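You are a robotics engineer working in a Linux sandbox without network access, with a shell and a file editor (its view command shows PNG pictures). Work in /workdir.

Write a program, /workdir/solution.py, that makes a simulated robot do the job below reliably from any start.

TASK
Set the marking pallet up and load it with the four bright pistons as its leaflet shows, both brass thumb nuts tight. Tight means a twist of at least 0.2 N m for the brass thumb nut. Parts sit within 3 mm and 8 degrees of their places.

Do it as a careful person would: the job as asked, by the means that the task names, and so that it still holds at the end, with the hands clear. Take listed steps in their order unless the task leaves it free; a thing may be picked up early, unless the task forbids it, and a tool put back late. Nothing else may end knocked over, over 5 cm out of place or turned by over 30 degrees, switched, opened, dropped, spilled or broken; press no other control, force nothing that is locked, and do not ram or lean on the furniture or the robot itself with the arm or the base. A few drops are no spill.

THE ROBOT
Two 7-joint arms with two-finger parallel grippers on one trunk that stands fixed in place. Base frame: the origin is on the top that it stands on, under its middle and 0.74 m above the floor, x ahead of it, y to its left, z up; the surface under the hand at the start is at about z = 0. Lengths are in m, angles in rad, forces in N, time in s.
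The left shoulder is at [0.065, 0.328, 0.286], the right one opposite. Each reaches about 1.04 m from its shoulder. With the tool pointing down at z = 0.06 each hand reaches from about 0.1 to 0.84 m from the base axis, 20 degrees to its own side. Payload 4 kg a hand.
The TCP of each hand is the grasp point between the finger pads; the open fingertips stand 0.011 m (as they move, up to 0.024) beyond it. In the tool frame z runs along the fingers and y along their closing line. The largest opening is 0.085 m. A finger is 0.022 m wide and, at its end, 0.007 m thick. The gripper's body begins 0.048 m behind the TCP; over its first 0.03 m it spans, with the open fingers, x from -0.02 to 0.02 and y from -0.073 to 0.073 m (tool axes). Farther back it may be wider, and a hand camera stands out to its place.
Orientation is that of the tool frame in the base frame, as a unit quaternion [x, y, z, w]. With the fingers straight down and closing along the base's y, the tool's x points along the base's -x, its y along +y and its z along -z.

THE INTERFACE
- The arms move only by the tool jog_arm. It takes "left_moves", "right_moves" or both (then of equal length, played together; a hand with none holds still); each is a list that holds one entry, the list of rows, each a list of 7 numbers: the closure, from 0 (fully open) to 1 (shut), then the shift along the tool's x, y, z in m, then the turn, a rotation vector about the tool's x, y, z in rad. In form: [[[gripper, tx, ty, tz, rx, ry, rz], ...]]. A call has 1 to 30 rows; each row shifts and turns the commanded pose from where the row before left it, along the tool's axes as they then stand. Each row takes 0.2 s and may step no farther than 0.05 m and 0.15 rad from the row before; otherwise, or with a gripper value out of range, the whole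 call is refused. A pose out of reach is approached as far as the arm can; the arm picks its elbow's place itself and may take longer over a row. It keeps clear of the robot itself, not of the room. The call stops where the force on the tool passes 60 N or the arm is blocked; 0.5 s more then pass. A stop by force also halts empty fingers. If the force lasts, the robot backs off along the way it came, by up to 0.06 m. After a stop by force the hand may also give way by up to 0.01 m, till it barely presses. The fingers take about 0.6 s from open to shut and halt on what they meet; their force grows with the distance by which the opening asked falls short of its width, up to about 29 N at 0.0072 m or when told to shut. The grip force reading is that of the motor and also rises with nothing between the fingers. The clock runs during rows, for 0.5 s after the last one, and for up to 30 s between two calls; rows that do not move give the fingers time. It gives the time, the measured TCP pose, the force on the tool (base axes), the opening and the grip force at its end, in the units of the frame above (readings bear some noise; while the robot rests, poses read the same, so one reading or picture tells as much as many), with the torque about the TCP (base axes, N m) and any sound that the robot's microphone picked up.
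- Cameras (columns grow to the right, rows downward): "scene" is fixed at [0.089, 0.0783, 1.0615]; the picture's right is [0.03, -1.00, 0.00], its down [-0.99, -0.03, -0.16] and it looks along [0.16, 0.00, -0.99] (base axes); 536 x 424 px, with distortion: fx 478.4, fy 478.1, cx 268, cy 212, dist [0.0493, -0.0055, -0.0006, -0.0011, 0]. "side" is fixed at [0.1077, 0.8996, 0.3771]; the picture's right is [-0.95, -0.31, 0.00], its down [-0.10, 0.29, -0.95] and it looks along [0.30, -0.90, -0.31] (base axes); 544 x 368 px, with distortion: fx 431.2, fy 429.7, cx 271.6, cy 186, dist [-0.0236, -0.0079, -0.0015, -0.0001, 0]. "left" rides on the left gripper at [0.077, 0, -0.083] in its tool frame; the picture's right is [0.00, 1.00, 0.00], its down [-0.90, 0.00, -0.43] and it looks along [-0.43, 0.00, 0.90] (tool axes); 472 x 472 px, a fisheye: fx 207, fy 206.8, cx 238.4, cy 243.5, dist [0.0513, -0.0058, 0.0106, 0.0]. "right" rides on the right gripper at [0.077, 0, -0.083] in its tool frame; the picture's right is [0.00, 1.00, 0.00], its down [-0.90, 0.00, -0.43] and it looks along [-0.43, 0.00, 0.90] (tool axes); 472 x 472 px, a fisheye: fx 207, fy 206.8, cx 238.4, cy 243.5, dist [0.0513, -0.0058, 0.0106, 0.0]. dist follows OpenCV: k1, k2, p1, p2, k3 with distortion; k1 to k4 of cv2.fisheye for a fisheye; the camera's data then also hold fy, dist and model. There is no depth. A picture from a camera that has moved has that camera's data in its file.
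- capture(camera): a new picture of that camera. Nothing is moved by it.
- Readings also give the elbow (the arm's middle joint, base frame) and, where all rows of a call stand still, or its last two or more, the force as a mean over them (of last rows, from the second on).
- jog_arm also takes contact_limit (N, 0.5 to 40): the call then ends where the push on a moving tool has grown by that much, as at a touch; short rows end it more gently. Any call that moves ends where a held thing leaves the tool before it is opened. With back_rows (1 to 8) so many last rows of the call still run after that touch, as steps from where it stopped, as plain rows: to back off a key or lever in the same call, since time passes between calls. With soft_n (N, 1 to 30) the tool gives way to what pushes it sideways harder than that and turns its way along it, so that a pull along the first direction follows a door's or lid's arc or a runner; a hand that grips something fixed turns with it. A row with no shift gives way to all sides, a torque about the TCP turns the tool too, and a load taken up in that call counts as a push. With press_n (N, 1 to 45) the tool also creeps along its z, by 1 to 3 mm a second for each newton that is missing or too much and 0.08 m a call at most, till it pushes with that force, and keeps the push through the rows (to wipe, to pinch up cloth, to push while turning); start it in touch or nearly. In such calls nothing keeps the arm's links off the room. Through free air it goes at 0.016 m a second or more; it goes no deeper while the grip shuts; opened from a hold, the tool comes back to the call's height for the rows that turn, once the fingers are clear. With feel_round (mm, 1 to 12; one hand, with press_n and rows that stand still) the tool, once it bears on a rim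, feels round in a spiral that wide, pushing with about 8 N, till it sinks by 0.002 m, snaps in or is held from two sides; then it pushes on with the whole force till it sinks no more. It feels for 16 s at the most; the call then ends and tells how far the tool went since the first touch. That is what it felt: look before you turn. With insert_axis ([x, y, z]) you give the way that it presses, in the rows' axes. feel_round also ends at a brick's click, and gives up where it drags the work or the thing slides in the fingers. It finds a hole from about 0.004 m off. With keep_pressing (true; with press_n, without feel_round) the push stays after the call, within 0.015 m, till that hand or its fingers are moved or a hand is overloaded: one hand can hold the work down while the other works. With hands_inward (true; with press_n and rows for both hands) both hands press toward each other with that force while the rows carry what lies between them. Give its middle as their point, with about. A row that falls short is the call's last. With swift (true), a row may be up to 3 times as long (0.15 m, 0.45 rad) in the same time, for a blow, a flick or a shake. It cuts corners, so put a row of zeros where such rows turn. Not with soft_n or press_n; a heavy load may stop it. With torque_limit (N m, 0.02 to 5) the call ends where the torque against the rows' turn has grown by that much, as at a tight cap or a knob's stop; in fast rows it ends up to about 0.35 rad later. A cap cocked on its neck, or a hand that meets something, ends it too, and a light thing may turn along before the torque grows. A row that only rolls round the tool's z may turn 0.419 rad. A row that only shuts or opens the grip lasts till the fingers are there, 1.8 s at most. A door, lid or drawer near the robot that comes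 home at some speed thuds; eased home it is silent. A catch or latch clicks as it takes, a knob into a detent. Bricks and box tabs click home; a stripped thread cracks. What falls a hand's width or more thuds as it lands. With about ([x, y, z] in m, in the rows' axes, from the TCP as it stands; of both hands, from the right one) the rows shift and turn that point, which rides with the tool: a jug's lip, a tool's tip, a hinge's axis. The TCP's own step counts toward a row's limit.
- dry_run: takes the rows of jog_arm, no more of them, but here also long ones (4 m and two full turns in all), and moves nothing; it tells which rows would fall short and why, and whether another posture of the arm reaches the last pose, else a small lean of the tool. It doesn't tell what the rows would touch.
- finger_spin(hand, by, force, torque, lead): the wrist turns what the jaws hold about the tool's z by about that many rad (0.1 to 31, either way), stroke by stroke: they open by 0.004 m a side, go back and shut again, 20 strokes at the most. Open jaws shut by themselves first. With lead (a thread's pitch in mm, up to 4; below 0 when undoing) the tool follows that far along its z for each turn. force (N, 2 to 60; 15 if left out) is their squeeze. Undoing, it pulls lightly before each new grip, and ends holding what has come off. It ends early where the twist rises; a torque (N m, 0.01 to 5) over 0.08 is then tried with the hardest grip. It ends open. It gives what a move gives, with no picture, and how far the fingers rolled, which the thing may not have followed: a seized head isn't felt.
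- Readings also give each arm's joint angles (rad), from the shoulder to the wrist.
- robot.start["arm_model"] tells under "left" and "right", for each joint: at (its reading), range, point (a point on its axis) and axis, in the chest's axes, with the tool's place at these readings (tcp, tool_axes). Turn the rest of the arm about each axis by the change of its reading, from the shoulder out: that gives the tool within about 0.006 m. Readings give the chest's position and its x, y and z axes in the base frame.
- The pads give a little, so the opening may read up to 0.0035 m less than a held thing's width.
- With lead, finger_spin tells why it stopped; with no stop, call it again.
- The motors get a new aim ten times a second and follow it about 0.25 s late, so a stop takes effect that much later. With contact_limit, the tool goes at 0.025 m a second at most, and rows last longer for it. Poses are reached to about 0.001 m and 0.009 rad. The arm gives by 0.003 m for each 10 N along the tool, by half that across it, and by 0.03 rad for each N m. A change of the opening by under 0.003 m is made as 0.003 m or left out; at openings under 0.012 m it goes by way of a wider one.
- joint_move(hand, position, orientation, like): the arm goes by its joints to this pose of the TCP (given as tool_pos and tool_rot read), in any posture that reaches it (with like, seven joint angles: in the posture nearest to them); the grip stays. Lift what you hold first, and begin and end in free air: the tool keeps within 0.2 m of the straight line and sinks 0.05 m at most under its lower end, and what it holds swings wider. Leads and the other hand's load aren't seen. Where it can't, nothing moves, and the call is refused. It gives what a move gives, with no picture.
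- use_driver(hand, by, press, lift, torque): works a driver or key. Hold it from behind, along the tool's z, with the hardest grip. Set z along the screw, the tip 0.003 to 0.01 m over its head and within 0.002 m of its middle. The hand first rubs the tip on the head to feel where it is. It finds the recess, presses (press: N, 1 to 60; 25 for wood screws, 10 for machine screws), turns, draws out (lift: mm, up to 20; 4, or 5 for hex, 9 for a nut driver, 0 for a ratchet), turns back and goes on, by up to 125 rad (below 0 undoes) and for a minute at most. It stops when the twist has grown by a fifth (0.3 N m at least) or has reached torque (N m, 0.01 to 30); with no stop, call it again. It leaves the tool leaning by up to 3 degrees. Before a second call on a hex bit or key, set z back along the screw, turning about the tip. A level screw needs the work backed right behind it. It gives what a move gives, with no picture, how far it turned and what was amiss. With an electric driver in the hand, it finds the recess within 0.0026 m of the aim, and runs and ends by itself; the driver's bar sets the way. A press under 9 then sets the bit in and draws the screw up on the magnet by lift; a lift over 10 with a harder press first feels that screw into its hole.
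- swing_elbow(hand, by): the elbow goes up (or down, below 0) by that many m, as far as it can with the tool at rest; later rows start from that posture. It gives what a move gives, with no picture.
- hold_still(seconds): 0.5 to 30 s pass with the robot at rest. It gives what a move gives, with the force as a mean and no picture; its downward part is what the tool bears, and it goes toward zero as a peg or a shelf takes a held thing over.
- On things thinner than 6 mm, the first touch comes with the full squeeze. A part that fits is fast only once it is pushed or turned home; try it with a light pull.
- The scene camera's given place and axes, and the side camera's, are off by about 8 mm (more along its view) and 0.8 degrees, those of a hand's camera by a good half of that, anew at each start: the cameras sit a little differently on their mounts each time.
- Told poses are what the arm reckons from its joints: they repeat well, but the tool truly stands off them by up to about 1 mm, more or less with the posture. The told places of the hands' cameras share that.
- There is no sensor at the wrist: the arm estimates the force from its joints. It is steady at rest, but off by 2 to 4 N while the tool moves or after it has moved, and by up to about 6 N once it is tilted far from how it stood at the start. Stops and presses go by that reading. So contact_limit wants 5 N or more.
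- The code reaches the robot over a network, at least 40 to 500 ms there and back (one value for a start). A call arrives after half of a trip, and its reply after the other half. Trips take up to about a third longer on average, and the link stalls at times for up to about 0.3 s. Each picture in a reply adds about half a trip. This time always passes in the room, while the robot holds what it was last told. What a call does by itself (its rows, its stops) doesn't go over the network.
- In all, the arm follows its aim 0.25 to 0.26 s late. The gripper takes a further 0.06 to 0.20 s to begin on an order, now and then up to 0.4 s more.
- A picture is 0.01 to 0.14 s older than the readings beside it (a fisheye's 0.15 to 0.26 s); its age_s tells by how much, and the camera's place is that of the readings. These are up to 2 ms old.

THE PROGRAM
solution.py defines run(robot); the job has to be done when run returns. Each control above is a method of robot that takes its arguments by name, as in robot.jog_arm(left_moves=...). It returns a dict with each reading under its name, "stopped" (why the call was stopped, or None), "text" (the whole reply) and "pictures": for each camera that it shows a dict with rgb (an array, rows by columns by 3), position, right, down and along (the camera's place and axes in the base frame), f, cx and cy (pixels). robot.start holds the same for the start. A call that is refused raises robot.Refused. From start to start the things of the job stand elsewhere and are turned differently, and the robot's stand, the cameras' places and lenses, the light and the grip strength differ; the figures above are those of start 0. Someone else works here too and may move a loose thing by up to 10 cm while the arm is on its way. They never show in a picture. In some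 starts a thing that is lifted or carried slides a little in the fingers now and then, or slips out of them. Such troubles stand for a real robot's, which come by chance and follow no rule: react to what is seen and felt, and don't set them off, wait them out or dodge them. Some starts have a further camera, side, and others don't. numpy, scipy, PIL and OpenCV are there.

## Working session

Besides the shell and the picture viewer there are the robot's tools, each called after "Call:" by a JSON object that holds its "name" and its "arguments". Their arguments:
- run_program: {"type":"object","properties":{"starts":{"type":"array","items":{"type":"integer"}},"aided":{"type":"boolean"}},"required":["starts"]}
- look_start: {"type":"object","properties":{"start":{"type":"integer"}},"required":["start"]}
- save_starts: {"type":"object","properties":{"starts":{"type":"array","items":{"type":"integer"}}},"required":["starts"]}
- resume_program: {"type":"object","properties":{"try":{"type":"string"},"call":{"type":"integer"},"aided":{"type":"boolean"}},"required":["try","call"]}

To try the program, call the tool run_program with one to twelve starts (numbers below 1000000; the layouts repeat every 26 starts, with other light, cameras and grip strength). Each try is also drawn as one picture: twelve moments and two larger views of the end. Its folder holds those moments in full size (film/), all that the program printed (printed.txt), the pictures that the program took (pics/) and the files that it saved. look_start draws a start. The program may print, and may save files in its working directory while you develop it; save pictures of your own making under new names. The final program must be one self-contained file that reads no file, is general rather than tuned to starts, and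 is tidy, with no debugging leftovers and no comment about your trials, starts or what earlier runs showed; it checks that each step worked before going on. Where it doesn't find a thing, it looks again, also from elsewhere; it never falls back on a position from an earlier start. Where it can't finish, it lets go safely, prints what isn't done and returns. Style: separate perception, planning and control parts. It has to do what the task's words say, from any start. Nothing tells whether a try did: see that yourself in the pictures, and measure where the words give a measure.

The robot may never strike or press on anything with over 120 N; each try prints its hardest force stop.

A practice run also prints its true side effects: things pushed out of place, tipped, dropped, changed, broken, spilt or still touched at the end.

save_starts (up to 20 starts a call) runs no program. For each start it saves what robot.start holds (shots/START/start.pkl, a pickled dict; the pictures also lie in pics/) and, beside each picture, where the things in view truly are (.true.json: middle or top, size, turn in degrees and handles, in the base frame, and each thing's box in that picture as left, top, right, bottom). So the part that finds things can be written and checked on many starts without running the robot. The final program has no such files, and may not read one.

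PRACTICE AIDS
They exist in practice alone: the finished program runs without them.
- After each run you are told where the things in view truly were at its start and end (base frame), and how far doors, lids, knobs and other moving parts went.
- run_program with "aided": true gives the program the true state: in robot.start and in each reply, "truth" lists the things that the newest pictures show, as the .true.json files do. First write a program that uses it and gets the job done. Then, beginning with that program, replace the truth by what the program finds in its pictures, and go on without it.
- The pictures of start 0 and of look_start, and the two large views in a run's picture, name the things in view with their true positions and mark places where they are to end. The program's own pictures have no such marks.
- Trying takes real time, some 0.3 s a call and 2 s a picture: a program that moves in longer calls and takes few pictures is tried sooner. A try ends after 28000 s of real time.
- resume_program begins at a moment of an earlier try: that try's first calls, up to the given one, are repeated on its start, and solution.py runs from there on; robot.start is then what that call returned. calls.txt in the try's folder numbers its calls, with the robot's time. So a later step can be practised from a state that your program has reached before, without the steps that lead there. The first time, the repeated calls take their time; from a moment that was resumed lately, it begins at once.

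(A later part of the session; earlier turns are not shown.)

```bash
cd /workdir && cat src/58_scene.py src/60_space.py
```

```text
class Scene:
    """What is known of the bench, kept up to date from the hands' pictures."""

    def __init__(self):
        self.views, self.parts, self.leaflets = [], [], []
        self.pallet = self.kit = self.bench_end = self.changed = None
        self.clutter, self.ground = Solid(), Ground()

    def read_layout(self, views):
        """Finds the things that stay where they are; what a picture doesn't show is kept."""
        if self.pallet is None:
            fits = [find_pallet(view) for view in views]
            fit = max(fits, key=lambda f: f.support * min(1, f.counts[0] / 400))
            if fit.support < 0.6 or fit.counts[0] < 300:
                return
            self.pallet = levelled(fit.frame)
        kit = find_kit(views, self.pallet)
        self.kit = self.kit if kit is None else kit
        self.leaflets = find_leaflets(views) or self.leaflets
        beyond = (self.pallet if self.kit is None else self.kit)[1, 3] + 0.08
        self.bench_end = find_bench_end(views, beyond) or self.bench_end or beyond

    def middle(self):
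        """The middle of the work place."""
        return np.mean([frame[:3, 3] for frame in (self.pallet, self.kit) if frame is not None], axis=0)

    def expect_change(self, point):
        """Notes that things near a point may no longer lie as they were seen."""
        self.changed = np.array(point) * [1, 1, 0]

    def furniture(self):
        solid = joined(LEAFLET.solid.moved(frame) for frame in self.leaflets)
        for model, frame in ((PALLET, self.pallet), (KIT, self.kit)):
            solid += Solid() if frame is None else model.solid.moved(frame)
        return solid

    def room(self):
        """The bench top, the wall behind the leaflets, and the space past the bench's end behind the arm."""
        wall = min([frame[0, 3] for frame in self.leaflets], default=0.55) / MM + 190
        return (block((-1500, 1500), (-2000, 2000), (-200, 0)) + block((wall, 1500), (-2000, 2000), (0, 2000))
                + block((-900, 50), (self.bench_end / MM, 2000), (0, 2000)) + self.stands())

    def stands(self):
        return joined(LEAFLET_STAND.moved(frame) for frame in self.leaflets)

    def obstacles(self, but=None):
        return self.room() + self.furniture() + self.clutter + self.solids(but)

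    def solids(self, but=None):
        return joined(part.solid for part in self.parts if part is not but)

    def sight(self, view, but=None):
        """A picture with all that may hide something in it."""
        return view, view.blockers + self.furniture().grown(-0.7 * MM) + self.solids(but).grown(-0.3 * MM)

    def level_under(self, view, ray):
        """The height of the board or bench top on which a thing along this ray would stand."""
        levels = [0.0]
        for model, frame in ((PALLET, self.pallet), (KIT, self.kit)):
            if frame is not None:
                point = view.eye + ray * (frame[2, 3] + 0.02 - view.eye[2]) / ray[2]
                edge = np.min(model.blob.half[0, :2] - np.abs(apply(inverse(frame), point)[:2]))
                levels = [frame[2, 3]] + levels * int(edge < 0.03) if edge > -0.015 else levels
        return levels

    def loose(self, kind):
        return [part for part in self.parts if part.kind is kind and part.goal is None]

    def missing(self, kind):
        return sum(part.kind is kind and part.trusted for part in self.parts) < len(kind.goals)

    def open_goals(self, kind):
        return [goal for goal in kind.goals if all(part.goal is not goal for part in self.parts)]

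    def next_kind(self):
        """The kind of the leaflet's first step that is still to do."""
        return next((kind for kind in STEPS if self.open_goals(kind)), None)

    def claim_goal(self, part, least=LIKELY):
        """Counts a part as seated if it is seen in one of its open places; a nut has to be tightened too."""
        for goal in self.open_goals(part.kind):
            distance, angle = part.kind.mismatch(part.frame, self.pallet @ goal)
            if part.score > least and distance < 0.0025 and angle < 0.12 and part.kind is not NUT:
                part.goal = goal

    def strays(self):
        """Loose parts that lie on the pallet."""
        plate = PALLET.solid[:1].moved(self.pallet)
        return [part for part in self.parts if part.goal is None and part.score > LIKELY
                and plate.distance(part.middle * [1, 1, 0] + 0.01 * Z) < 0.002]

    def witnesses(self, part, view):
        """The sharpest earlier pictures that show a place from other sides than this one does."""
        point, chosen = part.middle, [view]
        earlier = [v for v in self.views[part.since:] if v is not view and v.pixel_size(point) < 2.2 * MM]
        for other in sorted(earlier[-40:], key=lambda v: v.pixel_size(point)):
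            if (all(unit(point - other.eye) @ unit(point - v.eye) < 0.97 for v in chosen)
                    and other.sees(point) and other.blockers.entry(other.eye, point) > 1):
                chosen.append(other)
        return chosen[1:3]

    def refine(self, part, view, known=None, reaches=(4, 3, 2, 1.5)):
        """A part fitted to a picture, and to earlier ones as far as they agree."""
        kind, model = part.kind, part.kind.model
        sights = [self.sight(v, known) for v in [view] + self.witnesses(part, view)]
        frame = part.frame
        fit = fit_edges(model, frame, sights[:1], part.spread, reaches)
        if fit.supports[0] > 0.35 and len(sights) > 1:
            joint = fit_edges(model, fit.frame if part.spread is STEADY else frame, sights, part.spread, reaches)
            if joint.supports[0] > fit.supports[0] - 0.08:
                fit = joint
        if part.spread is STEADY:
            middle = apply(fit.frame, model.middle)
            fit.frame = turned(fit.frame, swing(fit.frame[:3, 2], frame[:3, 2]), middle)
            fit.frame[2, 3] = frame[2, 3]
        elif fit.supports[0] > 0.35:
            fit = self.rested(model, fit, sights[:len(fit.supports)])
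        agreeing = sum(max(0, support - 0.4) for support in fit.supports[1:])
        score = fit.supports[0] + 0.15 * agreeing + 0.03 * (part.spread is STEADY)
        if kind in PISTONS:
            score *= ramp(crown_share(kind, fit.frame, *sights[0]), 0.55, 0.9)
            sights = [sight for sight, support in zip(sights, fit.supports) if support > 0.4] or sights[:1]
            fit.frame = fit.frame @ flat_pose(0, 0, 0, bore_angle(kind, fit.frame, sights)[0])
        if tilt_of(fit.frame) > FALLEN:
            score -= 0.2 * ramp(abs(self.clearance(model, fit.frame, known)), 0.003, 0.01)
        return Part(kind, fit.frame, part.spread, score, part.since, view.pixel_size(part.middle), None, fit.counts[0])

    def clearance(self, model, frame, known):
        """How far a thing in this pose would float over all that could bear it, or else sink into it."""
        seated = joined(part.solid for part in self.parts if part.goal is not None and part is not known)
        return (self.room() + self.furniture() + seated).distance(apply(frame, model.hull)).min()

    def rested(self, model, fit, sights):
        """A fit slid along the line of sight till it touches what lies under it, if the pictures agree."""
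        view = sights[0][0]
        ray = unit(apply(fit.frame, model.middle) - view.eye)
        lowest = apply(fit.frame, model.hull)[:, 2].min()
        drop = min((level - lowest for level in self.level_under(view, ray)), key=abs)
        again = fit_edges(model, shifted(fit.frame, ray * drop / ray[2]), sights, (3, 3, 0.2, 1.5, 1.5, 5), (2, 1.5))
        return again if again.support > fit.support - 0.04 else fit

    def seats_near(self, kind, view, ray):
        """The open places of a kind that lie along a ray."""
        frames = [self.pallet @ goal for goal in self.open_goals(kind)]
        return [frame for frame in frames
                if norm(np.cross(apply(frame, kind.model.middle) - view.eye, ray)) < kind.model.blob_radius]

    def guesses(self, kind, fallen, view, ray, known):
        """Poses of a kind, fallen or more or less upright, whose outlines match what is seen along a ray."""
        tilts, (_, blockers) = kind.falls if fallen else (0,) + kind.leans, self.sight(view, known)
        if not tilts:
            return []
        frames = np.concatenate([resting_poses(kind, tilts, view, ray, level) for level in self.level_under(view, ray)])
        matches = match_outlines(view, kind.model, frames, blockers, self.lookalikes(kind.model.colour, known))
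        seats = self.seats_near(kind, view, ray) if kind is self.next_kind() and not fallen else []
        return best_outlines(kind, *matches, 10 if fallen else 4) + [(SURE, frame) for frame in seats]

    def identify(self, view, ray, colour, known=None, tracked=None):
        """The part of this colour that best explains what is seen along a ray, if any does.

        Of two poses that fit alike, the one that accounts for more edges is the better.
        """
        kinds = [kind for kind in STEPS if kind.model.colour == colour and self.open_goals(kind)]
        found, best = [tracked] * bool(tracked), None
        for fallen in (False, True):
            for kind in kinds:
                for outline, frame in self.guesses(kind, fallen, view, ray, known):
                    spread = STEADY if abs(frame[2, 2]) > 0.999 else LEANING
                    part = self.refine(Part(kind, frame, spread, since=known.since if known else 0), view, known)
                    part.score = 0.75 * part.score + 0.25 * outline - 0.03 * fallen
                    found.append(part)
            found = [part for part in found if part.score > LIKELY]
            best = max(found, default=None, key=lambda part: part.score * (
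                1 + part.edges / max(other.edges for other in found if other.kind is part.kind)))
            if best and best.score > CERTAIN:
                break
        return best

    def lookalikes(self, colour, but=None):
        """Known things that show the same colour."""
        solid = joined(part.solid for part in self.parts if part is not but and part.kind.model.colour == colour)
        if colour in SEATS:
            solid += joined(rod(41, (0, 1), x, y) for x, y in SEATS[colour]).moved(self.pallet)
        return solid

    def unexplained(self, view, colour):
        """Rays through the middles of the patches of a colour that nothing known accounts for."""
        mask = (view.layer(colour) * view.unblocked() > 0.5).astype(np.uint8)
        rays = view.rays(np.stack([columns, rows], axis=-1))
        spots = view.eye + rays * (-view.eye[2] / np.minimum(rays[:, 2:], -0.3))
        keep = (rays[:, 2] < -0.3) & (spots[:, 1] < self.bench_end + 0.06) & (np.abs(spots[:, 0] - 0.3) < 0.5)
        hiding = self.lookalikes(colour) + self.stands()
        hiding += self.furniture() if colour == "grey" else Solid()
        hiding += PALLET.solid.moved(self.pallet)[2:] if colour == "dark" else Solid()
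        keep[keep] = np.isinf(hiding.grown(2 * MM).entry(view.eye, spots[keep]))
        mask[rows[~keep], columns[~keep]] = 0
        _, _, stats, centres = cv2.connectedComponentsWithStats(mask)
        radii = [kind.model.blob_radius for kind in STEPS if kind.model.colour == colour]
        found = []
        for area, ray in zip(stats[1:, cv2.CC_STAT_AREA], view.rays(centres[1:])):
            grain = view.pixel_size(view.eye + ray * (0.02 - view.eye[2]) / ray[2])
            if grain < 2.4 * MM and 0.4 * min(radii) < grain * math.sqrt(area) < 2.6 * max(radii):
                found.append(ray)
        return found

    def in_sight(self, view, part):
        _, blockers = self.sight(view, part)
        points = apply(part.frame, part.kind.model.blob.grown(-MM).hull().reshape(-1, 3))
        points = points[points[:, 2] >= np.median(points[:, 2]) - MM]
        clear = view.sample(view.unblocked(), view.project(points)) > 0.99
        return np.mean(clear & (blockers.entry(view.eye, points) > 1)) > 0.75

    def update(self, view, focus=None):
        """Checks the loose parts in a new picture, the one in focus afresh, and looks for missing ones."""
        self.views.append(view)
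        for part in [p for p in self.parts if p.goal is None]:
            grain = view.pixel_size(part.middle)
            if part is focus or (grain < max(MM, 0.8 * part.grain) and self.in_sight(view, part)):
                self.recheck(part, view, part is focus)
        for colour in dict.fromkeys(kind.model.colour for kind in STEPS if self.missing(kind)):
            for ray in self.unexplained(view, colour):
                part = self.identify(view, ray, colour)
                if part and (self.solids() + self.stands()).distance(part.middle) > 2 * MM:
                    self.parts.append(part)
                    self.claim_goal(part)
        self.parts = [part for part in self.parts if part.trusted or self.missing(part.kind)]
        fixed = self.furniture() + self.stands()
        self.ground.note(view, fixed + joined(part.solid for part in self.parts if part.trusted))
        self.clutter = self.ground.clutter(self.bench_end, fixed + self.solids())

    def recheck(self, part, view, in_focus):
        """A part that a passing picture doesn't confirm is doubted at first, and forgotten the next time."""
        seen = self.refine(part, view, part)
        if seen.score < CERTAIN or seen.spread is LEANING:
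            seen = self.identify(view, unit(part.middle - view.eye), part.kind.model.colour, part, seen) or seen
        if seen.score > LIKELY:
            vars(part).update(vars(seen))
            self.claim_goal(part)
        elif part.score > SURE and not in_focus:
            part.score = SURE
        else:
            self.parts.remove(part)

    def check_seated(self, views):
        """Forgets the seated parts that these pictures should show and don't."""
        for part in [p for p in self.parts if p.goal is not None]:
            supports = [self.find_seated(view, part.kind, part.frame, part).score
                        for view in views if self.in_sight(view, part)]
            if max(supports, default=1.0) < DOUBTFUL:
                self.parts.remove(part)

    def fit_loaded_pallet(self, view, frame, reaches):
        seated = joined(part.solid for part in self.parts if part.goal is not None)
        loose = joined(part.solid for part in self.parts if part.goal is None)
        blockers = view.blockers + (loose + seated.moved(frame @ inverse(self.pallet))).grown(0.5 * MM)
        return fit_edges(PALLET, frame, [(view, blockers)], (4, 4, 0.4, 0.1, 0.1, 2), reaches)

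    def follow_pallet(self, view):
        """Fits the pallet in a new picture, and tells whether it was found.

        Small differences are mostly the arm's own errors and count only in part.
        """
        fit = self.fit_loaded_pallet(view, self.pallet, (3, 2, 1.5, 1.5))
        if fit.counts[0] < 60:
            return True
        if fit.support < SURE:
            anew = levelled(find_pallet(view).frame)
            anew = anew @ flat_pose(0, 0, 0, np.pi * (anew[:, 0] @ self.pallet[:, 0] < 0))
            fits = [self.fit_loaded_pallet(view, frame, (6, 4, 3, 2, 1.5)) for frame in (self.pallet, anew)]
            fit = max([fit] + [f for f in fits if f.counts[0] > 60], key=lambda f: f.support)
        if fit.support < SURE:
            return False
        distance, _ = gap(fit.frame, self.pallet)
        moved = distance > MM and fit.support > max(0.75, self.fit_loaded_pallet(view, self.pallet, ()).support + 0.15)
        self.set_pallet(between(self.pallet, fit.frame, 1.0 if moved else 0.4 * min(1, MM / distance)))
        return True

    def set_pallet(self, frame):
        frame = levelled(frame)
        for part in self.parts:
            if part.goal is not None:
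                part.frame = frame @ inverse(self.pallet) @ part.frame
        self.pallet = frame

    def find_held(self, view, kind, tool, hold):
        """Where a held part sits in the tool's axes; it may have slid down or swung between the pads."""
        sights, best = [(view, view.blockers)], None
        pivot = apply(hold, np.mean(kind.face[1:]) * MM * Z)
        axes = swing(tool[:3, 2], -Z) @ tool[:3, :3]
        for swung, slid in itertools.product((0, -7, 7, -16, 16, -28, 28), (0, 4, 9)):
            guess = tool @ turned(hold, turn(Y, math.radians(swung)), pivot)
            spread = (0.35, 0.5, 1.5, 0.3, 3 if swung else 0.7, 1.5)
            fit = fit_edges(kind.model, shifted(guess, -slid * MM * Z), sights, spread, (4, 3, 2, 1.5), axes)
            if best is None or fit.support > max(best.support + 0.05, 0.7):
                best = fit
            if best.support > (CERTAIN if swung or slid else LIKELY):
                break
        return Fit(inverse(tool) @ best.frame, best.supports, best.counts)

    def find_seated(self, view, kind, frame, known=None):
        """A part at the pose in which it was put down."""
        fit = fit_edges(kind.model, frame, [self.sight(view, known)], (0.6, 0.6, 0.4, 0.3, 0.3, 3), (3, 2, 1.5))
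        spread = STEADY if tilt_of(frame) < 0.1 else LEANING
        return Part(kind, fit.frame, spread, fit.support, len(self.views), view.pixel_size(frame[:3, 3]))

    def tab_hole(self, view, point):
        """Where the hole in the tab of the seated spigot next to a point now is."""
        spigots = [p for p in self.parts if p.kind in SPIGOTS and p.goal is not None]
        part = min(spigots, key=lambda p: norm(p.middle - point))
        seat = self.pallet @ part.goal
        seat = part.kind.twin(seat, part.frame, True)
        fit = fit_edges(part.kind.model, seat, [self.sight(view, part)], (0.3, 0.3, 0.2, 0.1, 0.1, 4), (4, 3, 2, 1.5))
        if fit.support > LIKELY:
            part.frame = fit.frame
        return apply(part.frame, np.array(TAB_HOLE) * MM)
# ======================================================================================
# Planning: free space, postures and routes
# ======================================================================================

SWIVELS = np.radians([0, -15, 15, -30, 30, -50, 50, -75, 75])
LEVERS = np.array([0.7, 0.7, 0.45, 0.55, 0.25, 0.33, 0.1])
LINK_RADII = np.array([0.066] * 4 + [0.06] * 5 + [0.05] * 2)
RAISED = np.array([0, 0.1, 0, 1.15, 0, 1.75, 0])
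ROUTE_MARGIN, SIGHT = 0.014, 0.03


@functools.lru_cache(maxsize=None)
def hand_balls(opening, grain):
    """The hand as balls, from the fingertips back; a fine grain also marks the tips' corners."""
    hand = hand_solid(opening)
    corners = [(x * PAD_WIDTH / 2, y * (opening / 2 + out), fingertip(opening), 0)
               for x in (-1, 1) for y in (-1, 1) for out in (0, 0.007)]
    body = np.vstack([hand.balls(grain), camera_mounts().balls(0.014), corners])
    return body[np.argsort(-body[:, 2])]


def travel(a, b):
    """About how far the arm's farthest points go between two postures."""
    return norm((a - b) * LEVERS)


class Space:
    """What one arm has to keep clear of, and the postures and routes that do."""

    def __init__(self, chain, solid):
        self.chain, self.solid = chain, solid

    def hand_room(self, tools, body):
        """The clearance of balls that ride on the tool, for each of its poses."""
        room = np.full(tools.shape[:-2], SIGHT)
        for chunk in np.array_split(body, -(-len(body) // 48)):
            points = apply(tools, chunk[:, :3])
            near = self.solid.around(points, chunk[:, 3].max() + SIGHT)
            room = np.minimum(room, (near.distance(points) - chunk[:, 3]).min(axis=-1))
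        return room

    def arm_room(self, q, body):
        """The clearance of the links from the room, and of the hand from the upper arm."""
        shoulder, elbow, wrist, tool = (v[..., None, :] if v.shape[-1] == 3 else v for v in self.chain.joints(q))
        back = apply(tool, [-0.17 * Z])
        points = np.concatenate([a + np.array(shares)[:, None] * (b - a) for a, b, shares in (
            (shoulder, elbow, (0.45, 0.63, 0.82, 1)), (elbow, wrist, (0.2, 0.4, 0.6, 0.8, 1)),
            (wrist, back, (0.5, 1)))], axis=-2)
        room = (self.solid.around(points, 0.1).distance(points) - LINK_RADII).min(axis=-1)
        hand, upper = apply(tool, body[:, :3]) - shoulder, elbow - shoulder
        share = np.clip(np.sum(hand * upper, axis=-1) / self.chain.upper ** 2, 0, 1)
        own = norm(hand - share[..., None] * upper) - body[:, 3] - LINK_RADII[0]
        return np.minimum(room, own.min(axis=-1))

    def room(self, q, body):
        return np.minimum(self.arm_room(q, body), self.hand_room(self.chain.tool(q), body))

    def postures(self, tools, *onward):
        """For each pose the easiest posture and its cost, and those at poses that follow from it."""
        body = hand_balls(0.04, 0.02)
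        found = np.zeros((1 + len(onward), len(tools), 7))
        costs = np.full(len(tools), np.inf)
        reach = norm(tools[:, :3, 3] - self.chain.hand * tools[:, :3, 2] - self.chain.shoulder)
        possible = (reach > 0.235) & (reach < self.chain.upper + self.chain.fore - 0.004)
        for swivel in SWIVELS:
            todo = np.nonzero(possible & (costs > swivel ** 2 + 0.25))[0]
            if not len(todo):
                break
            q, good = self.chain.solve(tools[todo], swivel)
            chain = [q]
            for goals in onward:
                there, miss = self.chain.refine(q, goals[todo], 4)
                good &= (miss < MM) & (np.abs(there - q).max(axis=-1) < 1.0)
                chain.append(there)
            chain = np.array(chain)
            slack = self.chain.slack(chain).min(axis=0)
            room = self.arm_room(chain, body).min(axis=0)
            cost = (swivel ** 2 + np.sum(ramp(slack, 0.25, 0.0) ** 2, axis=-1)
                    + ramp(chain[..., 3].min(axis=0), 0.6, 0.1) + ramp(room, SIGHT, 0.0))
            better = good & (slack.min(axis=-1) > 0.04) & (room > 0.004) & (cost < costs[todo])
            costs[todo[better]], found[:, todo[better]] = cost[better], chain[:, better]
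        return costs, *found

    def route(self, start, goal, body):
        """Postures between which straight moves of the joints are free, or None."""
        ends = np.array([start, goal])
        end_room = self.room(ends, body)

        def is_free(q):
            away = np.stack([travel(q, end) for end in ends], axis=-1)
            return self.room(q, body) > np.minimum(ROUTE_MARGIN, (end_room - 2 * MM + 0.05 * away).min(axis=-1))

        nodes, verdicts = ends, {}
        for vias in self.detours(ends):
            vias = vias[(self.chain.slack(vias).min(axis=-1) > 0.05) & is_free(vias)]
            nodes = np.vstack([nodes, vias[:40]])
            lengths = travel(nodes[:, None], nodes) + 0.05
            for edge, free in verdicts.items():
                lengths[edge] = lengths[edge[::-1]] = lengths[edge] if free else np.inf
            for _ in range(80):
                reached, previous = dijkstra(lengths, indices=1, return_predecessors=True)
                if np.isinf(reached[0]):
                    break
                path = [0]
                while path[-1] != 1:
                    path.append(int(previous[path[-1]]))
                for edge in zip(path, path[1:]):
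                    if edge not in verdicts:
                        a, b = nodes[list(edge)]
                        steps = np.linspace(a, b, 3 + int(np.abs(a - b) @ LEVERS / 0.025))
                        verdicts[edge] = verdicts[edge[::-1]] = is_free(steps).all()
                    if not verdicts[edge]:
                        lengths[edge] = lengths[edge[::-1]] = np.inf
                        break
                else:
                    return nodes[path[1:]]
        return None

    def detours(self, ends):
        """Ever wilder postures to pass through: the straight way lifted, then drawn in, then any."""
        line = np.linspace(*ends, 5)
        tools = self.chain.tool(line)
        yield np.vstack([self.chain.refine(line, shifted(tools, lift * Z))[0] for lift in (0.03, 0.07, 0.13, 0.22)])
        yield np.vstack([line + share * (RAISED - line) * [0, 1, 1, 1, 1, 1, 0] for share in (0.4, 0.7, 1)])
        chance = np.random.default_rng(0)
        for spread in (0.25, 0.5, 0.8, 1.1):
            yield ends[0] + chance.random((120, 1)) * (ends[1] - ends[0]) + chance.normal(0, spread, (120, 7))
```

```bash
cd /workdir && cat src/65_planner.py src/70_arm.py
```

```text
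# ======================================================================================
# Planning: grasps and viewpoints
# ======================================================================================

YAWS = np.radians(np.arange(0, 360, 15))
PITCHES = (0, 8, 15, 22, 30, 40, 50, 60, 72, 90, 120, 150)
CARRY_HEIGHT, HOVER = 0.12, 0.07
PLAY, LEAST_ROOM = 0.009, 0.0012


def lean_cost(angle):
    return 0.5 * (angle / math.radians(25)) ** 2


def pad_fits(kind, length, width, pitch):
    """Costs and poses, closing along y, in which the pads cover a good part of a face."""
    low, high = np.array(kind.face[1:]) * MM
    across = np.linspace(-1, 1, 9) * min(length / 2, 0.45 * PAD_WIDTH)
    face, below = (np.stack(np.broadcast_arrays(across[:, None], 0, heights), axis=-1).reshape(-1, 3)
                   for heights in (np.linspace(low, high, 12), low - np.linspace(0.6, 8, 6) * MM))
    tip, matrix, options = fingertip(width), turn(Y, math.radians(pitch)) @ TOOL_DOWN, []
    for aside, depth in itertools.product((0, -3.5, 3.5, -7, 7), np.arange(0, 14, 0.5)):
        grasp = pose((low + high) / 2 * Z - matrix @ [aside * MM, 0, tip - depth * MM], matrix)
        on_face, too_low = ((np.abs(p[:, 0]) < PAD_WIDTH / 2) & (p[:, 2] < tip)
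                            for p in (apply(inverse(grasp), points) for points in (face, below)))
        if on_face.mean() > 0.42 and (abs(pitch) >= 90 or not too_low.any()):
            options.append((2.5 * (1 - on_face.mean()) + 0.012 * aside ** 2 - 0.002 * depth, aside, depth, grasp))
    chosen = []
    for option in sorted(options, key=lambda o: o[0]):
        if all(option[1] != other[1] or abs(option[2] - other[2]) > 1.9 for other in chosen):
            chosen.append(option)
    return [(cost, grasp) for cost, _, _, grasp in chosen]


@functools.lru_cache(maxsize=None)
def grasps_of(kind):
    """Costs and poses of the tool in a part's axes; a flat handle can also be held by its ends."""
    length, own, found = kind.face[0] * MM, Space(None, kind.model.solid), []
    sides = [(0.0, length, kind.width, 0.0)] + [(np.pi / 2, kind.width, length, 3.0)] * (length > 0)
    for (yaw, along, width, extra), pitch in itertools.product(sides, {s * p for p in PITCHES for s in (-1, 1)}):
        for cost, grasp in pad_fits(kind, along, width, pitch):
            grasp = flat_pose(0, 0, 0, yaw) @ grasp
            if own.hand_room(grasp, hand_balls(width + PLAY, 0)) > LEAST_ROOM:
                found.append((cost + extra, grasp))
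    return found


def approaches(part):
    """Turns of a grasp about the part's axis, skews that the fingers take out as they shut, and costs."""
    kind, frame = part.kind, part.frame
    yaws, rolls = YAWS if kind.is_round else YAWS[::12], [0.0]
    if kind.is_round and 0.2 < tilt_of(frame) < 2.9:
        yaws = yaws + math.atan2(frame[2, 1], frame[2, 0])
    elif not kind.symmetry:
        yaws = yaws - yaw_of(frame)
    elif kind.leans and kind.falls and apply(frame, kind.model.hull)[:, 2].min() < 5 * MM:
        rolls = np.radians([0, -7, 7, -14, 14])
    yaws, rolls = (v.ravel() for v in np.meshgrid(yaws, rolls))
    pivot = pose(np.mean(kind.face[1:]) * MM * Z)
    bore_hidden = np.abs(np.cos(yaws)) * (kind.is_round and kind.symmetry > 0)
    return (pose(matrix=turn(Z, yaws)), pivot @ pose(matrix=turn(X, rolls)) @ inverse(pivot),
            1.5 * bore_hidden + 50 * rolls ** 2)


def squared(kind, hold):
    """How a part sits in the tool's axes once the pads have turned and centred it."""
    across = hold[1, :3] * ([1, 1, 0] if kind.is_round else Y if abs(hold[1, 1]) > 0.7 else X)
    centre = apply(hold, np.mean(kind.face[1:]) * MM * Z)
    return shifted(turned(hold, swing(hold[:3, :3] @ unit(across), Y), centre), -centre[1] * Y)


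def can_spin(hold):
    """Whether a nut that is held like this turns nearly about its own axis as the wrist rolls."""
    return hold[2, 2] < -math.cos(math.radians(9)) and norm(apply(hold, 0.012 * Z)[:2]) < 0.003


def least_lift(kind):
    return max(kind.entry + 0.008, 0.03)


def carry_lift(kind, frame):
    """How far a part in this pose has to rise to be carried."""
    return max(CARRY_HEIGHT - apply(frame, kind.model.hull)[:, 2].min(), 0.04)


@dataclass
class Target:
    """Poses that all put a part at one of its places, or on the bench with the cost of going on from there."""

    frames: np.ndarray
    goal: np.ndarray = None
    cost: float = 0.0

    def tools(self, kind, holds):
        """The tool's poses for each hold; where a round part's turn doesn't matter, it isn't heeded."""
        if kind.is_round and (self.goal is None or not kind.symmetry):
            holds = holds @ pose(matrix=turn(Z, -np.arctan2(holds[:, 1, 0], holds[:, 1, 1])))
        return self.frames @ inverse(holds)[:, None]


def place_target(kind, pallet, goal):
    yaws = np.arange(kind.symmetry) * 2 * np.pi / kind.symmetry if kind.symmetry else YAWS
    return Target(pallet @ goal @ pose(matrix=turn(Z, yaws)), goal)


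def bench_targets(kind, spots, lying):
    """The different ways of putting a part at some spots of the bench, upright or on its side."""
    tipped = turn(Y if kind.is_round else X, lying * np.pi / 2)
    if kind.is_round and not lying:
        ways = [turn(Z, YAWS)]
    else:
        twins = turn(Z, YAWS[::12] if kind.symmetry != 1 else YAWS[:1])
        ways = [turn(Z, yaw) @ tipped @ twins for yaw in YAWS[:24 if lying else 24 // kind.symmetry:3]]
    height = -(kind.model.hull @ tipped[2]).min()
    return [Target(pose(spot + height * Z - turns @ kind.model.middle * [1, 1, 0], turns))
            for spot in spots for turns in ways]


@dataclass
class Station:
    """A pose of the tool at a part, the posture from which it gets there, and the part in the tool's axes."""

    tool: np.ndarray
    entry: np.ndarray
    cost: float
    target: Target
    hold: np.ndarray


class Planner:
    """Chooses how one arm takes, puts and views things."""

    def __init__(self, chain, solid, posture):
        self.space, self.posture = Space(chain, solid), posture

    def stations(self, width, tools, entries, *onward):
        """Costs of working at these poses, and the postures at their entries."""
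        costs, postures = np.full(len(tools), np.inf), np.zeros((len(tools), 7))
        body, leans = hand_balls(width + PLAY, 0), np.pi - tilt_of(tools)
        todo = np.nonzero((apply(tools, body[body[:, 3] > 0.01, :3])[..., 2].min(axis=-1) > 0.01) & (leans < 1.4))[0]
        room = self.space.hand_room(tools[todo], body) if len(todo) else np.zeros(0)
        todo, room = todo[room > LEAST_ROOM], room[room > LEAST_ROOM]
        if len(todo):
            cost, _, postures[todo], *_ = self.space.postures(*(poses[todo] for poses in (tools, entries, *onward)))
            todo, room, cost = (values[np.isfinite(cost)] for values in (todo, room, cost))
        if len(todo):
            ends = np.array([poses[todo] for poses in (entries, *onward)])
            free = self.space.hand_room(ends, hand_balls(width + PLAY, 0.012)).min(axis=0)
            for share in (0.15, 0.35, 0.65):
                room = np.minimum(room, self.space.hand_room(ends + (1 - share) * (tools[todo] - ends), body).min(axis=0))
            cost += lean_cost(leans[todo]) + ramp(room, 0.008, 0) + ramp(free, SIGHT, 0)
            costs[todo] = np.where((free > 0) & (room > LEAST_ROOM), cost, np.inf)
        return costs, postures

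    def drops(self, kind, holds, targets):
        """For each hold and each pose of some targets: the cost, the tool's pose, the entry and the target."""
        tools = np.concatenate([target.tools(kind, holds) for target in targets], axis=1)
        owners = [target for target in targets for _ in target.frames]
        lifts = np.concatenate([[carry_lift(kind, t.frames[0]) * Z] * len(t.frames) for t in targets])
        costs, postures = self.stations(kind.width_in(holds[0]), tools.reshape(-1, 4, 4),
                                        shifted(tools, lifts).reshape(-1, 4, 4))
        costs = costs.reshape(tools.shape[:2]) + [target.cost for target in owners]
        return costs, tools, postures.reshape(*costs.shape, 7), owners

    def placing(self, kind, hold, targets):
        """The best way to put a part, held in this pose of the tool's axes, at one of some targets."""
        (costs,), (tools,), (postures,), owners = self.drops(kind, hold[None], targets)
        costs += 0.5 * travel(postures, self.posture)
        i = np.argmin(costs)
        return Station(tools[i], postures[i], costs[i], owners[i], hold) if np.isfinite(costs[i]) else None

    def grasps_for(self, kind, targets):
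        """Some of the best grasps of each pitch with which a part can be put at one of its places."""
        spins = pose(matrix=turn(Z, YAWS[:1] if not kind.symmetry else YAWS[:12] if kind.is_round else YAWS[::12]))
        found = {}
        for cost, grasp in sorted(grasps_of(kind), key=lambda option: option[0]):
            alike = found.setdefault(tuple(grasp[:3, 2].round(2)), [])
            if (len(alike) < 2 and (kind is not NUT or can_spin(inverse(grasp)))
                    and np.isfinite(self.drops(kind, inverse(spins @ grasp), targets)[0]).any()):
                alike.append((cost, grasp))
        return sum(found.values(), [])

    def picking(self, part, targets, grasps, shunned=(), limit=np.inf):
        """The best way to take a part so that it can then be put at one of some targets."""
        kind, best = part.kind, None
        spins, skews, extra = approaches(part)
        tilts = tilt_of(np.array([part.frame] + [target.frames[0] for target in targets]))
        options = []
        for cost, grasp in grasps:
            leaning = lean_cost(np.pi - tilt_of(grasp) - tilts)
            options.append((cost + leaning[0] + leaning[1:] + [t.cost + 0.3 for t in targets], cost, grasp))
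        for least, grasp_cost, grasp in sorted(options, key=lambda option: option[0].min()):
            hopeful = [target for target, cost in zip(targets, least) if cost < limit and
                       (kind is not NUT or target.goal is None or can_spin(inverse(grasp)))]
            if not hopeful:
                continue
            tools = part.frame @ skews @ spins @ grasp
            costs, postures = self.stations(kind.width_in(inverse(grasp)), tools, tools @ pose(-HOVER * Z),
                                            shifted(tools, least_lift(kind) * Z))
            costs += grasp_cost + extra + 0.3 * travel(postures, self.posture) + 3 * tools[:, 2, 1] ** 2
            for tool in shunned:
                costs += [5.0 * (gap(tool, other)[0] < 0.02 and gap(tool, other)[1] < 0.4) for other in tools]
            usable = [i for i in np.argsort(costs)[:48 // len(hopeful[0].frames)] if costs[i] < limit]
            if usable:
                holds = inverse(spins[usable] @ grasp)
                totals, _, ends, owners = self.drops(kind, holds, hopeful)
                totals += costs[usable, None] + 0.3 * travel(postures[usable, None], ends)
                i, j = np.unravel_index(np.argmin(totals), totals.shape)
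                if totals[i, j] < limit:
                    limit = totals[i, j]
                    best = Station(tools[usable[i]], postures[usable[i]], limit, owners[j], holds[i])
        return best

    def widest_opening(self, width, tool):
        """How far the fingers can be opened round a part without meeting its neighbours."""
        for play in (0.026, 0.02, 0.014):
            if self.space.hand_room(tool, hand_balls(width + play, 0)) > 0.004:
                return width + play
        return width + PLAY

    def vantage(self, point, distance, yaw=None, pitch=0.0, bearing=(0.0, 0.0)):
        """A posture that shows a point, near a wished yaw and pitch of the tool and at a bearing in its x and y."""
        yaws, pitches, scales = (v.ravel() for v in np.meshgrid(
            YAWS, np.radians([0, -15, 15, -30, 30, -45, 45]), [1, 1.3]))
        matrices = turn(Z, yaws) @ turn(Y, pitches) @ TOOL_DOWN
        eyes = point - matrices @ unit([*np.tan(bearing), 1]) * (distance * scales)[:, None]
        tools = pose(eyes - matrices @ HAND_CAMERA, matrices)
        wishes = 6 * (pitches - pitch) ** 2 + 3 * (scales - 1) + (0 if yaw is None else 2 * wrap(yaws - yaw) ** 2)
        wishes += 20 * np.maximum(0, self.space.chain.shoulder[0] + 0.08 - tools[:, 0, 3])
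        wishes[self.space.hand_room(tools, hand_balls(FULL_OPENING, 0.014)) < ROUTE_MARGIN] = np.inf
        order = [i for i in np.argsort(wishes) if np.isfinite(wishes[i])
                 and self.space.solid.entry(eyes[i], point) > 1 - 0.07 / distance]
        for chunk in np.array_split(order, len(order) // 48 + 1):
            if len(chunk):
                costs, postures = self.space.postures(tools[chunk])
                costs += wishes[chunk] + 0.8 * travel(postures, self.posture)
                if np.isfinite(costs.min()):
                    return postures[np.argmin(costs)]
        return None


def rest_posture(chain, solid):
    """A posture that holds an arm high and out to its own side."""
    bearings = math.copysign(1, chain.shoulder[1]) * np.radians([50, 35, 65, 20, 0])
    postures = (RAISED + [(bearing, lean, 0, 0, 0, 0, 0) for lean in (0, 0.2) for bearing in bearings]) * chain.sense
    room = Space(chain, solid).room(postures, hand_balls(FULL_OPENING, 0.014))
    return postures[np.argmax(np.minimum(room, 0.025))]


def spare_spots(scene, part, chains):
    """Free places on the bench, within easy reach, where a part can be stood to be gripped anew."""
    cells = scene.ground.bare_spots()
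    things = scene.obstacles(part)[1:]
    room = np.minimum(things.distance(cells + 0.01 * Z), things.distance(cells + 0.1 * Z) - 0.03)
    reach = np.min([np.abs(norm((cells - chain.shoulder)[:, :2]) - 0.45) for chain in chains], axis=0)
    girth = norm(part.kind.model.hull[:, :2]).max()
    costs = 40 * np.maximum(0, girth + 0.045 - room) + 30 * reach ** 2 + norm(cells - scene.pallet[:3, 3])
    costs[room < girth + 0.008] = np.inf
    spots = []
    while len(spots) < 4 and np.isfinite(costs.min(initial=np.inf)):
        cell = cells[np.argmin(costs)]
        spots.append(cell)
        costs[norm(cells - cell) < 0.1] = np.inf
    return spots
# ======================================================================================
# Control: the arms
# ======================================================================================

LEG = 1.1


class Trouble(Exception):
    """A step did not go as planned; it may go better when tried again."""


class Stuck(Exception):
    """A step failed in a way that trying again would not mend."""


class Arm:
    """One arm's readings and moves, and what it holds."""

    def __init__(self, rig, side, start):
        self.rig, self.side = rig, side
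        self.chain = Chain(start["arm_model"][side], start["chest position"])
        self.read(start)
        self.aim, self.closure = self.tool, 0.0
        self.mount = self.rest = self.kind = self.hold = None

    def read(self, reply):
        turn_now = Rotation.from_quat(reply[self.side + "_tool_rot"]).as_matrix()
        self.tool = pose(reply[self.side + "_tool_pos"], turn_now)
        self.posture = np.array(reply[self.side + "_joint angles"], float)
        self.force = np.array(reply[self.side + "_ft_force"], float)
        self.torque = np.array(reply[self.side + "_torque"], float)
        self.opening = float(reply[self.side + "_opening"])

    def solid(self, posture=None):
        if posture is None:
            return arm_solid(self.chain, self.posture) + (hand_solid(self.opening) + camera_mounts()).moved(self.tool)
        hand = hand_solid(FULL_OPENING) + camera_mounts()
        return arm_solid(self.chain, posture) + hand.moved(self.chain.tool(posture))

    def load(self):
        return self.kind.model.solid.moved(self.hold) if self.kind else Solid()

    def balls(self):
        return np.vstack([hand_balls(round(self.opening, 3), 0.012), self.load().balls(0.008)])

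    def has_lost_load(self):
        width = self.kind.width_in(self.hold) if self.kind else 0.0
        return self.opening < min(width - 0.004, 0.6 * width + 0.01)

    def play(self, rows, **options):
        """Plays rows of shifts and turns; gives why they were stopped, if they were."""
        for first in range(0, len(rows), 30):
            moves = [[[self.closure, *map(float, row)] for row in rows[first:first + 30]]]
            reply = self.rig.call("jog_arm", **{self.side + "_moves": moves}, **options)
            if reply["stopped"] or "commanded pose" in reply["text"] or "press_n" in options:
                self.aim = self.tool
                return reply["stopped"] or "the pose was not reached"
        return None

    def jog(self, goal, step=0.03, spin=0.12, pause=0, **options):
        """Goes straight to a pose; gives why it was stopped, if it was."""
        distance, angle = gap(self.aim, goal)
        way = between(self.aim, goal, np.linspace(0, 1, 2 + int(max(distance / step, angle / spin))))
        rows = [(*move[:3, 3], *rotvec(move[:3, :3])) for move in inverse(way[:-1]) @ way[1:]]
        start, self.aim = self.aim, goal
        stopped = self.play(rows + [np.zeros(6)] * pause, **options)
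        if stopped and "row's line" in stopped and distance > MM:
            self.aim = between(start, goal, (self.tool - start)[:3, 3] @ (goal - start)[:3, 3] / distance ** 2)
        return stopped

    def rise(self, height, **options):
        stopped = self.jog(shifted(self.aim, height * Z), **options)
        if height > 0.02 and gap(self.aim, self.tool)[0] > 1.4 * MM:
            self.aim = self.tool
        return stopped

    def set_opening(self, opening):
        self.closure = float(np.clip(1 - opening / FULL_OPENING, 0, 1))
        self.play([np.zeros(6)])

    def follow(self, route):
        """Goes by the joints from posture to posture; tells whether it got there."""
        for posture in route:
            legs = 1 + int(np.abs(posture - self.posture)[:6].max() / LEG)
            for leg in np.linspace(self.posture, posture, legs + 1)[1:]:
                tool = self.chain.tool(leg)
                try:
                    reply = self.rig.call(
                        "joint_move", hand=self.side, position=tool[:3, 3].tolist(), like=leg.tolist(),
                        orientation=Rotation.from_matrix(tool[:3, :3]).as_quat().tolist())
                except Trouble:
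                    return False
                self.aim = self.tool if reply["stopped"] else tool
                if reply["stopped"] or travel(self.posture, leg) > 0.12:
                    return False
        return True

    def feel_for_hole(self, force, radius):
        """Presses the held part straight down and feels round till it sinks."""
        self.play([np.zeros(6)] * 2, press_n=force, feel_round=radius / MM, insert_axis=(-self.tool[2, :3]).tolist())

    def spin(self, angle, torque, pitch):
        """Screws what lies between the fingers on; tells whether it came to a stop."""
        reply = self.rig.call("finger_spin", hand=self.side, by=angle, force=15, torque=torque, lead=pitch)
        self.aim, self.closure = self.tool, 1 - self.opening / FULL_OPENING
        return "twist" in reply["text"] or bool(reply["stopped"])

    def make_room_to_roll(self, angle):
        """Rolls the open hand back if its last joint is too near its limit to roll on by an angle."""
        if self.posture[6] + angle > self.chain.high[6] - 0.1:
            self.jog(self.aim @ flat_pose(0, 0, 0, -angle))


class Rig:
    """The robot: passes calls on, keeps the arms' readings and takes pictures."""

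    def __init__(self, robot):
        self.robot = robot
        self.arms = [Arm(self, side, robot.start) for side in ("left", "right")]
        self.stand = stand_solid([arm.chain for arm in self.arms])

    def call(self, name, **arguments):
        try:
            reply = getattr(self.robot, name)(**arguments)
        except self.robot.Refused as refusal:
            raise Trouble(f"the robot refused {name}: {refusal}") from refusal
        for arm in self.arms:
            arm.read(reply)
        return reply

    def other(self, arm):
        return next(other for other in self.arms if other is not arm)

    def view(self, picture):
        body = self.stand + joined(arm.solid() for arm in self.arms)
        return View(picture, body[body.distances(np.array(picture["position"], float)) > 0.012])

    def capture(self, camera):
        return self.view(self.robot.capture(camera=camera)["pictures"][camera])

    def look(self, arm):
        view = self.capture(arm.side)
        if arm.mount is not None:
            view.frame, view.trust = view.told @ arm.mount, 1
        return view
```

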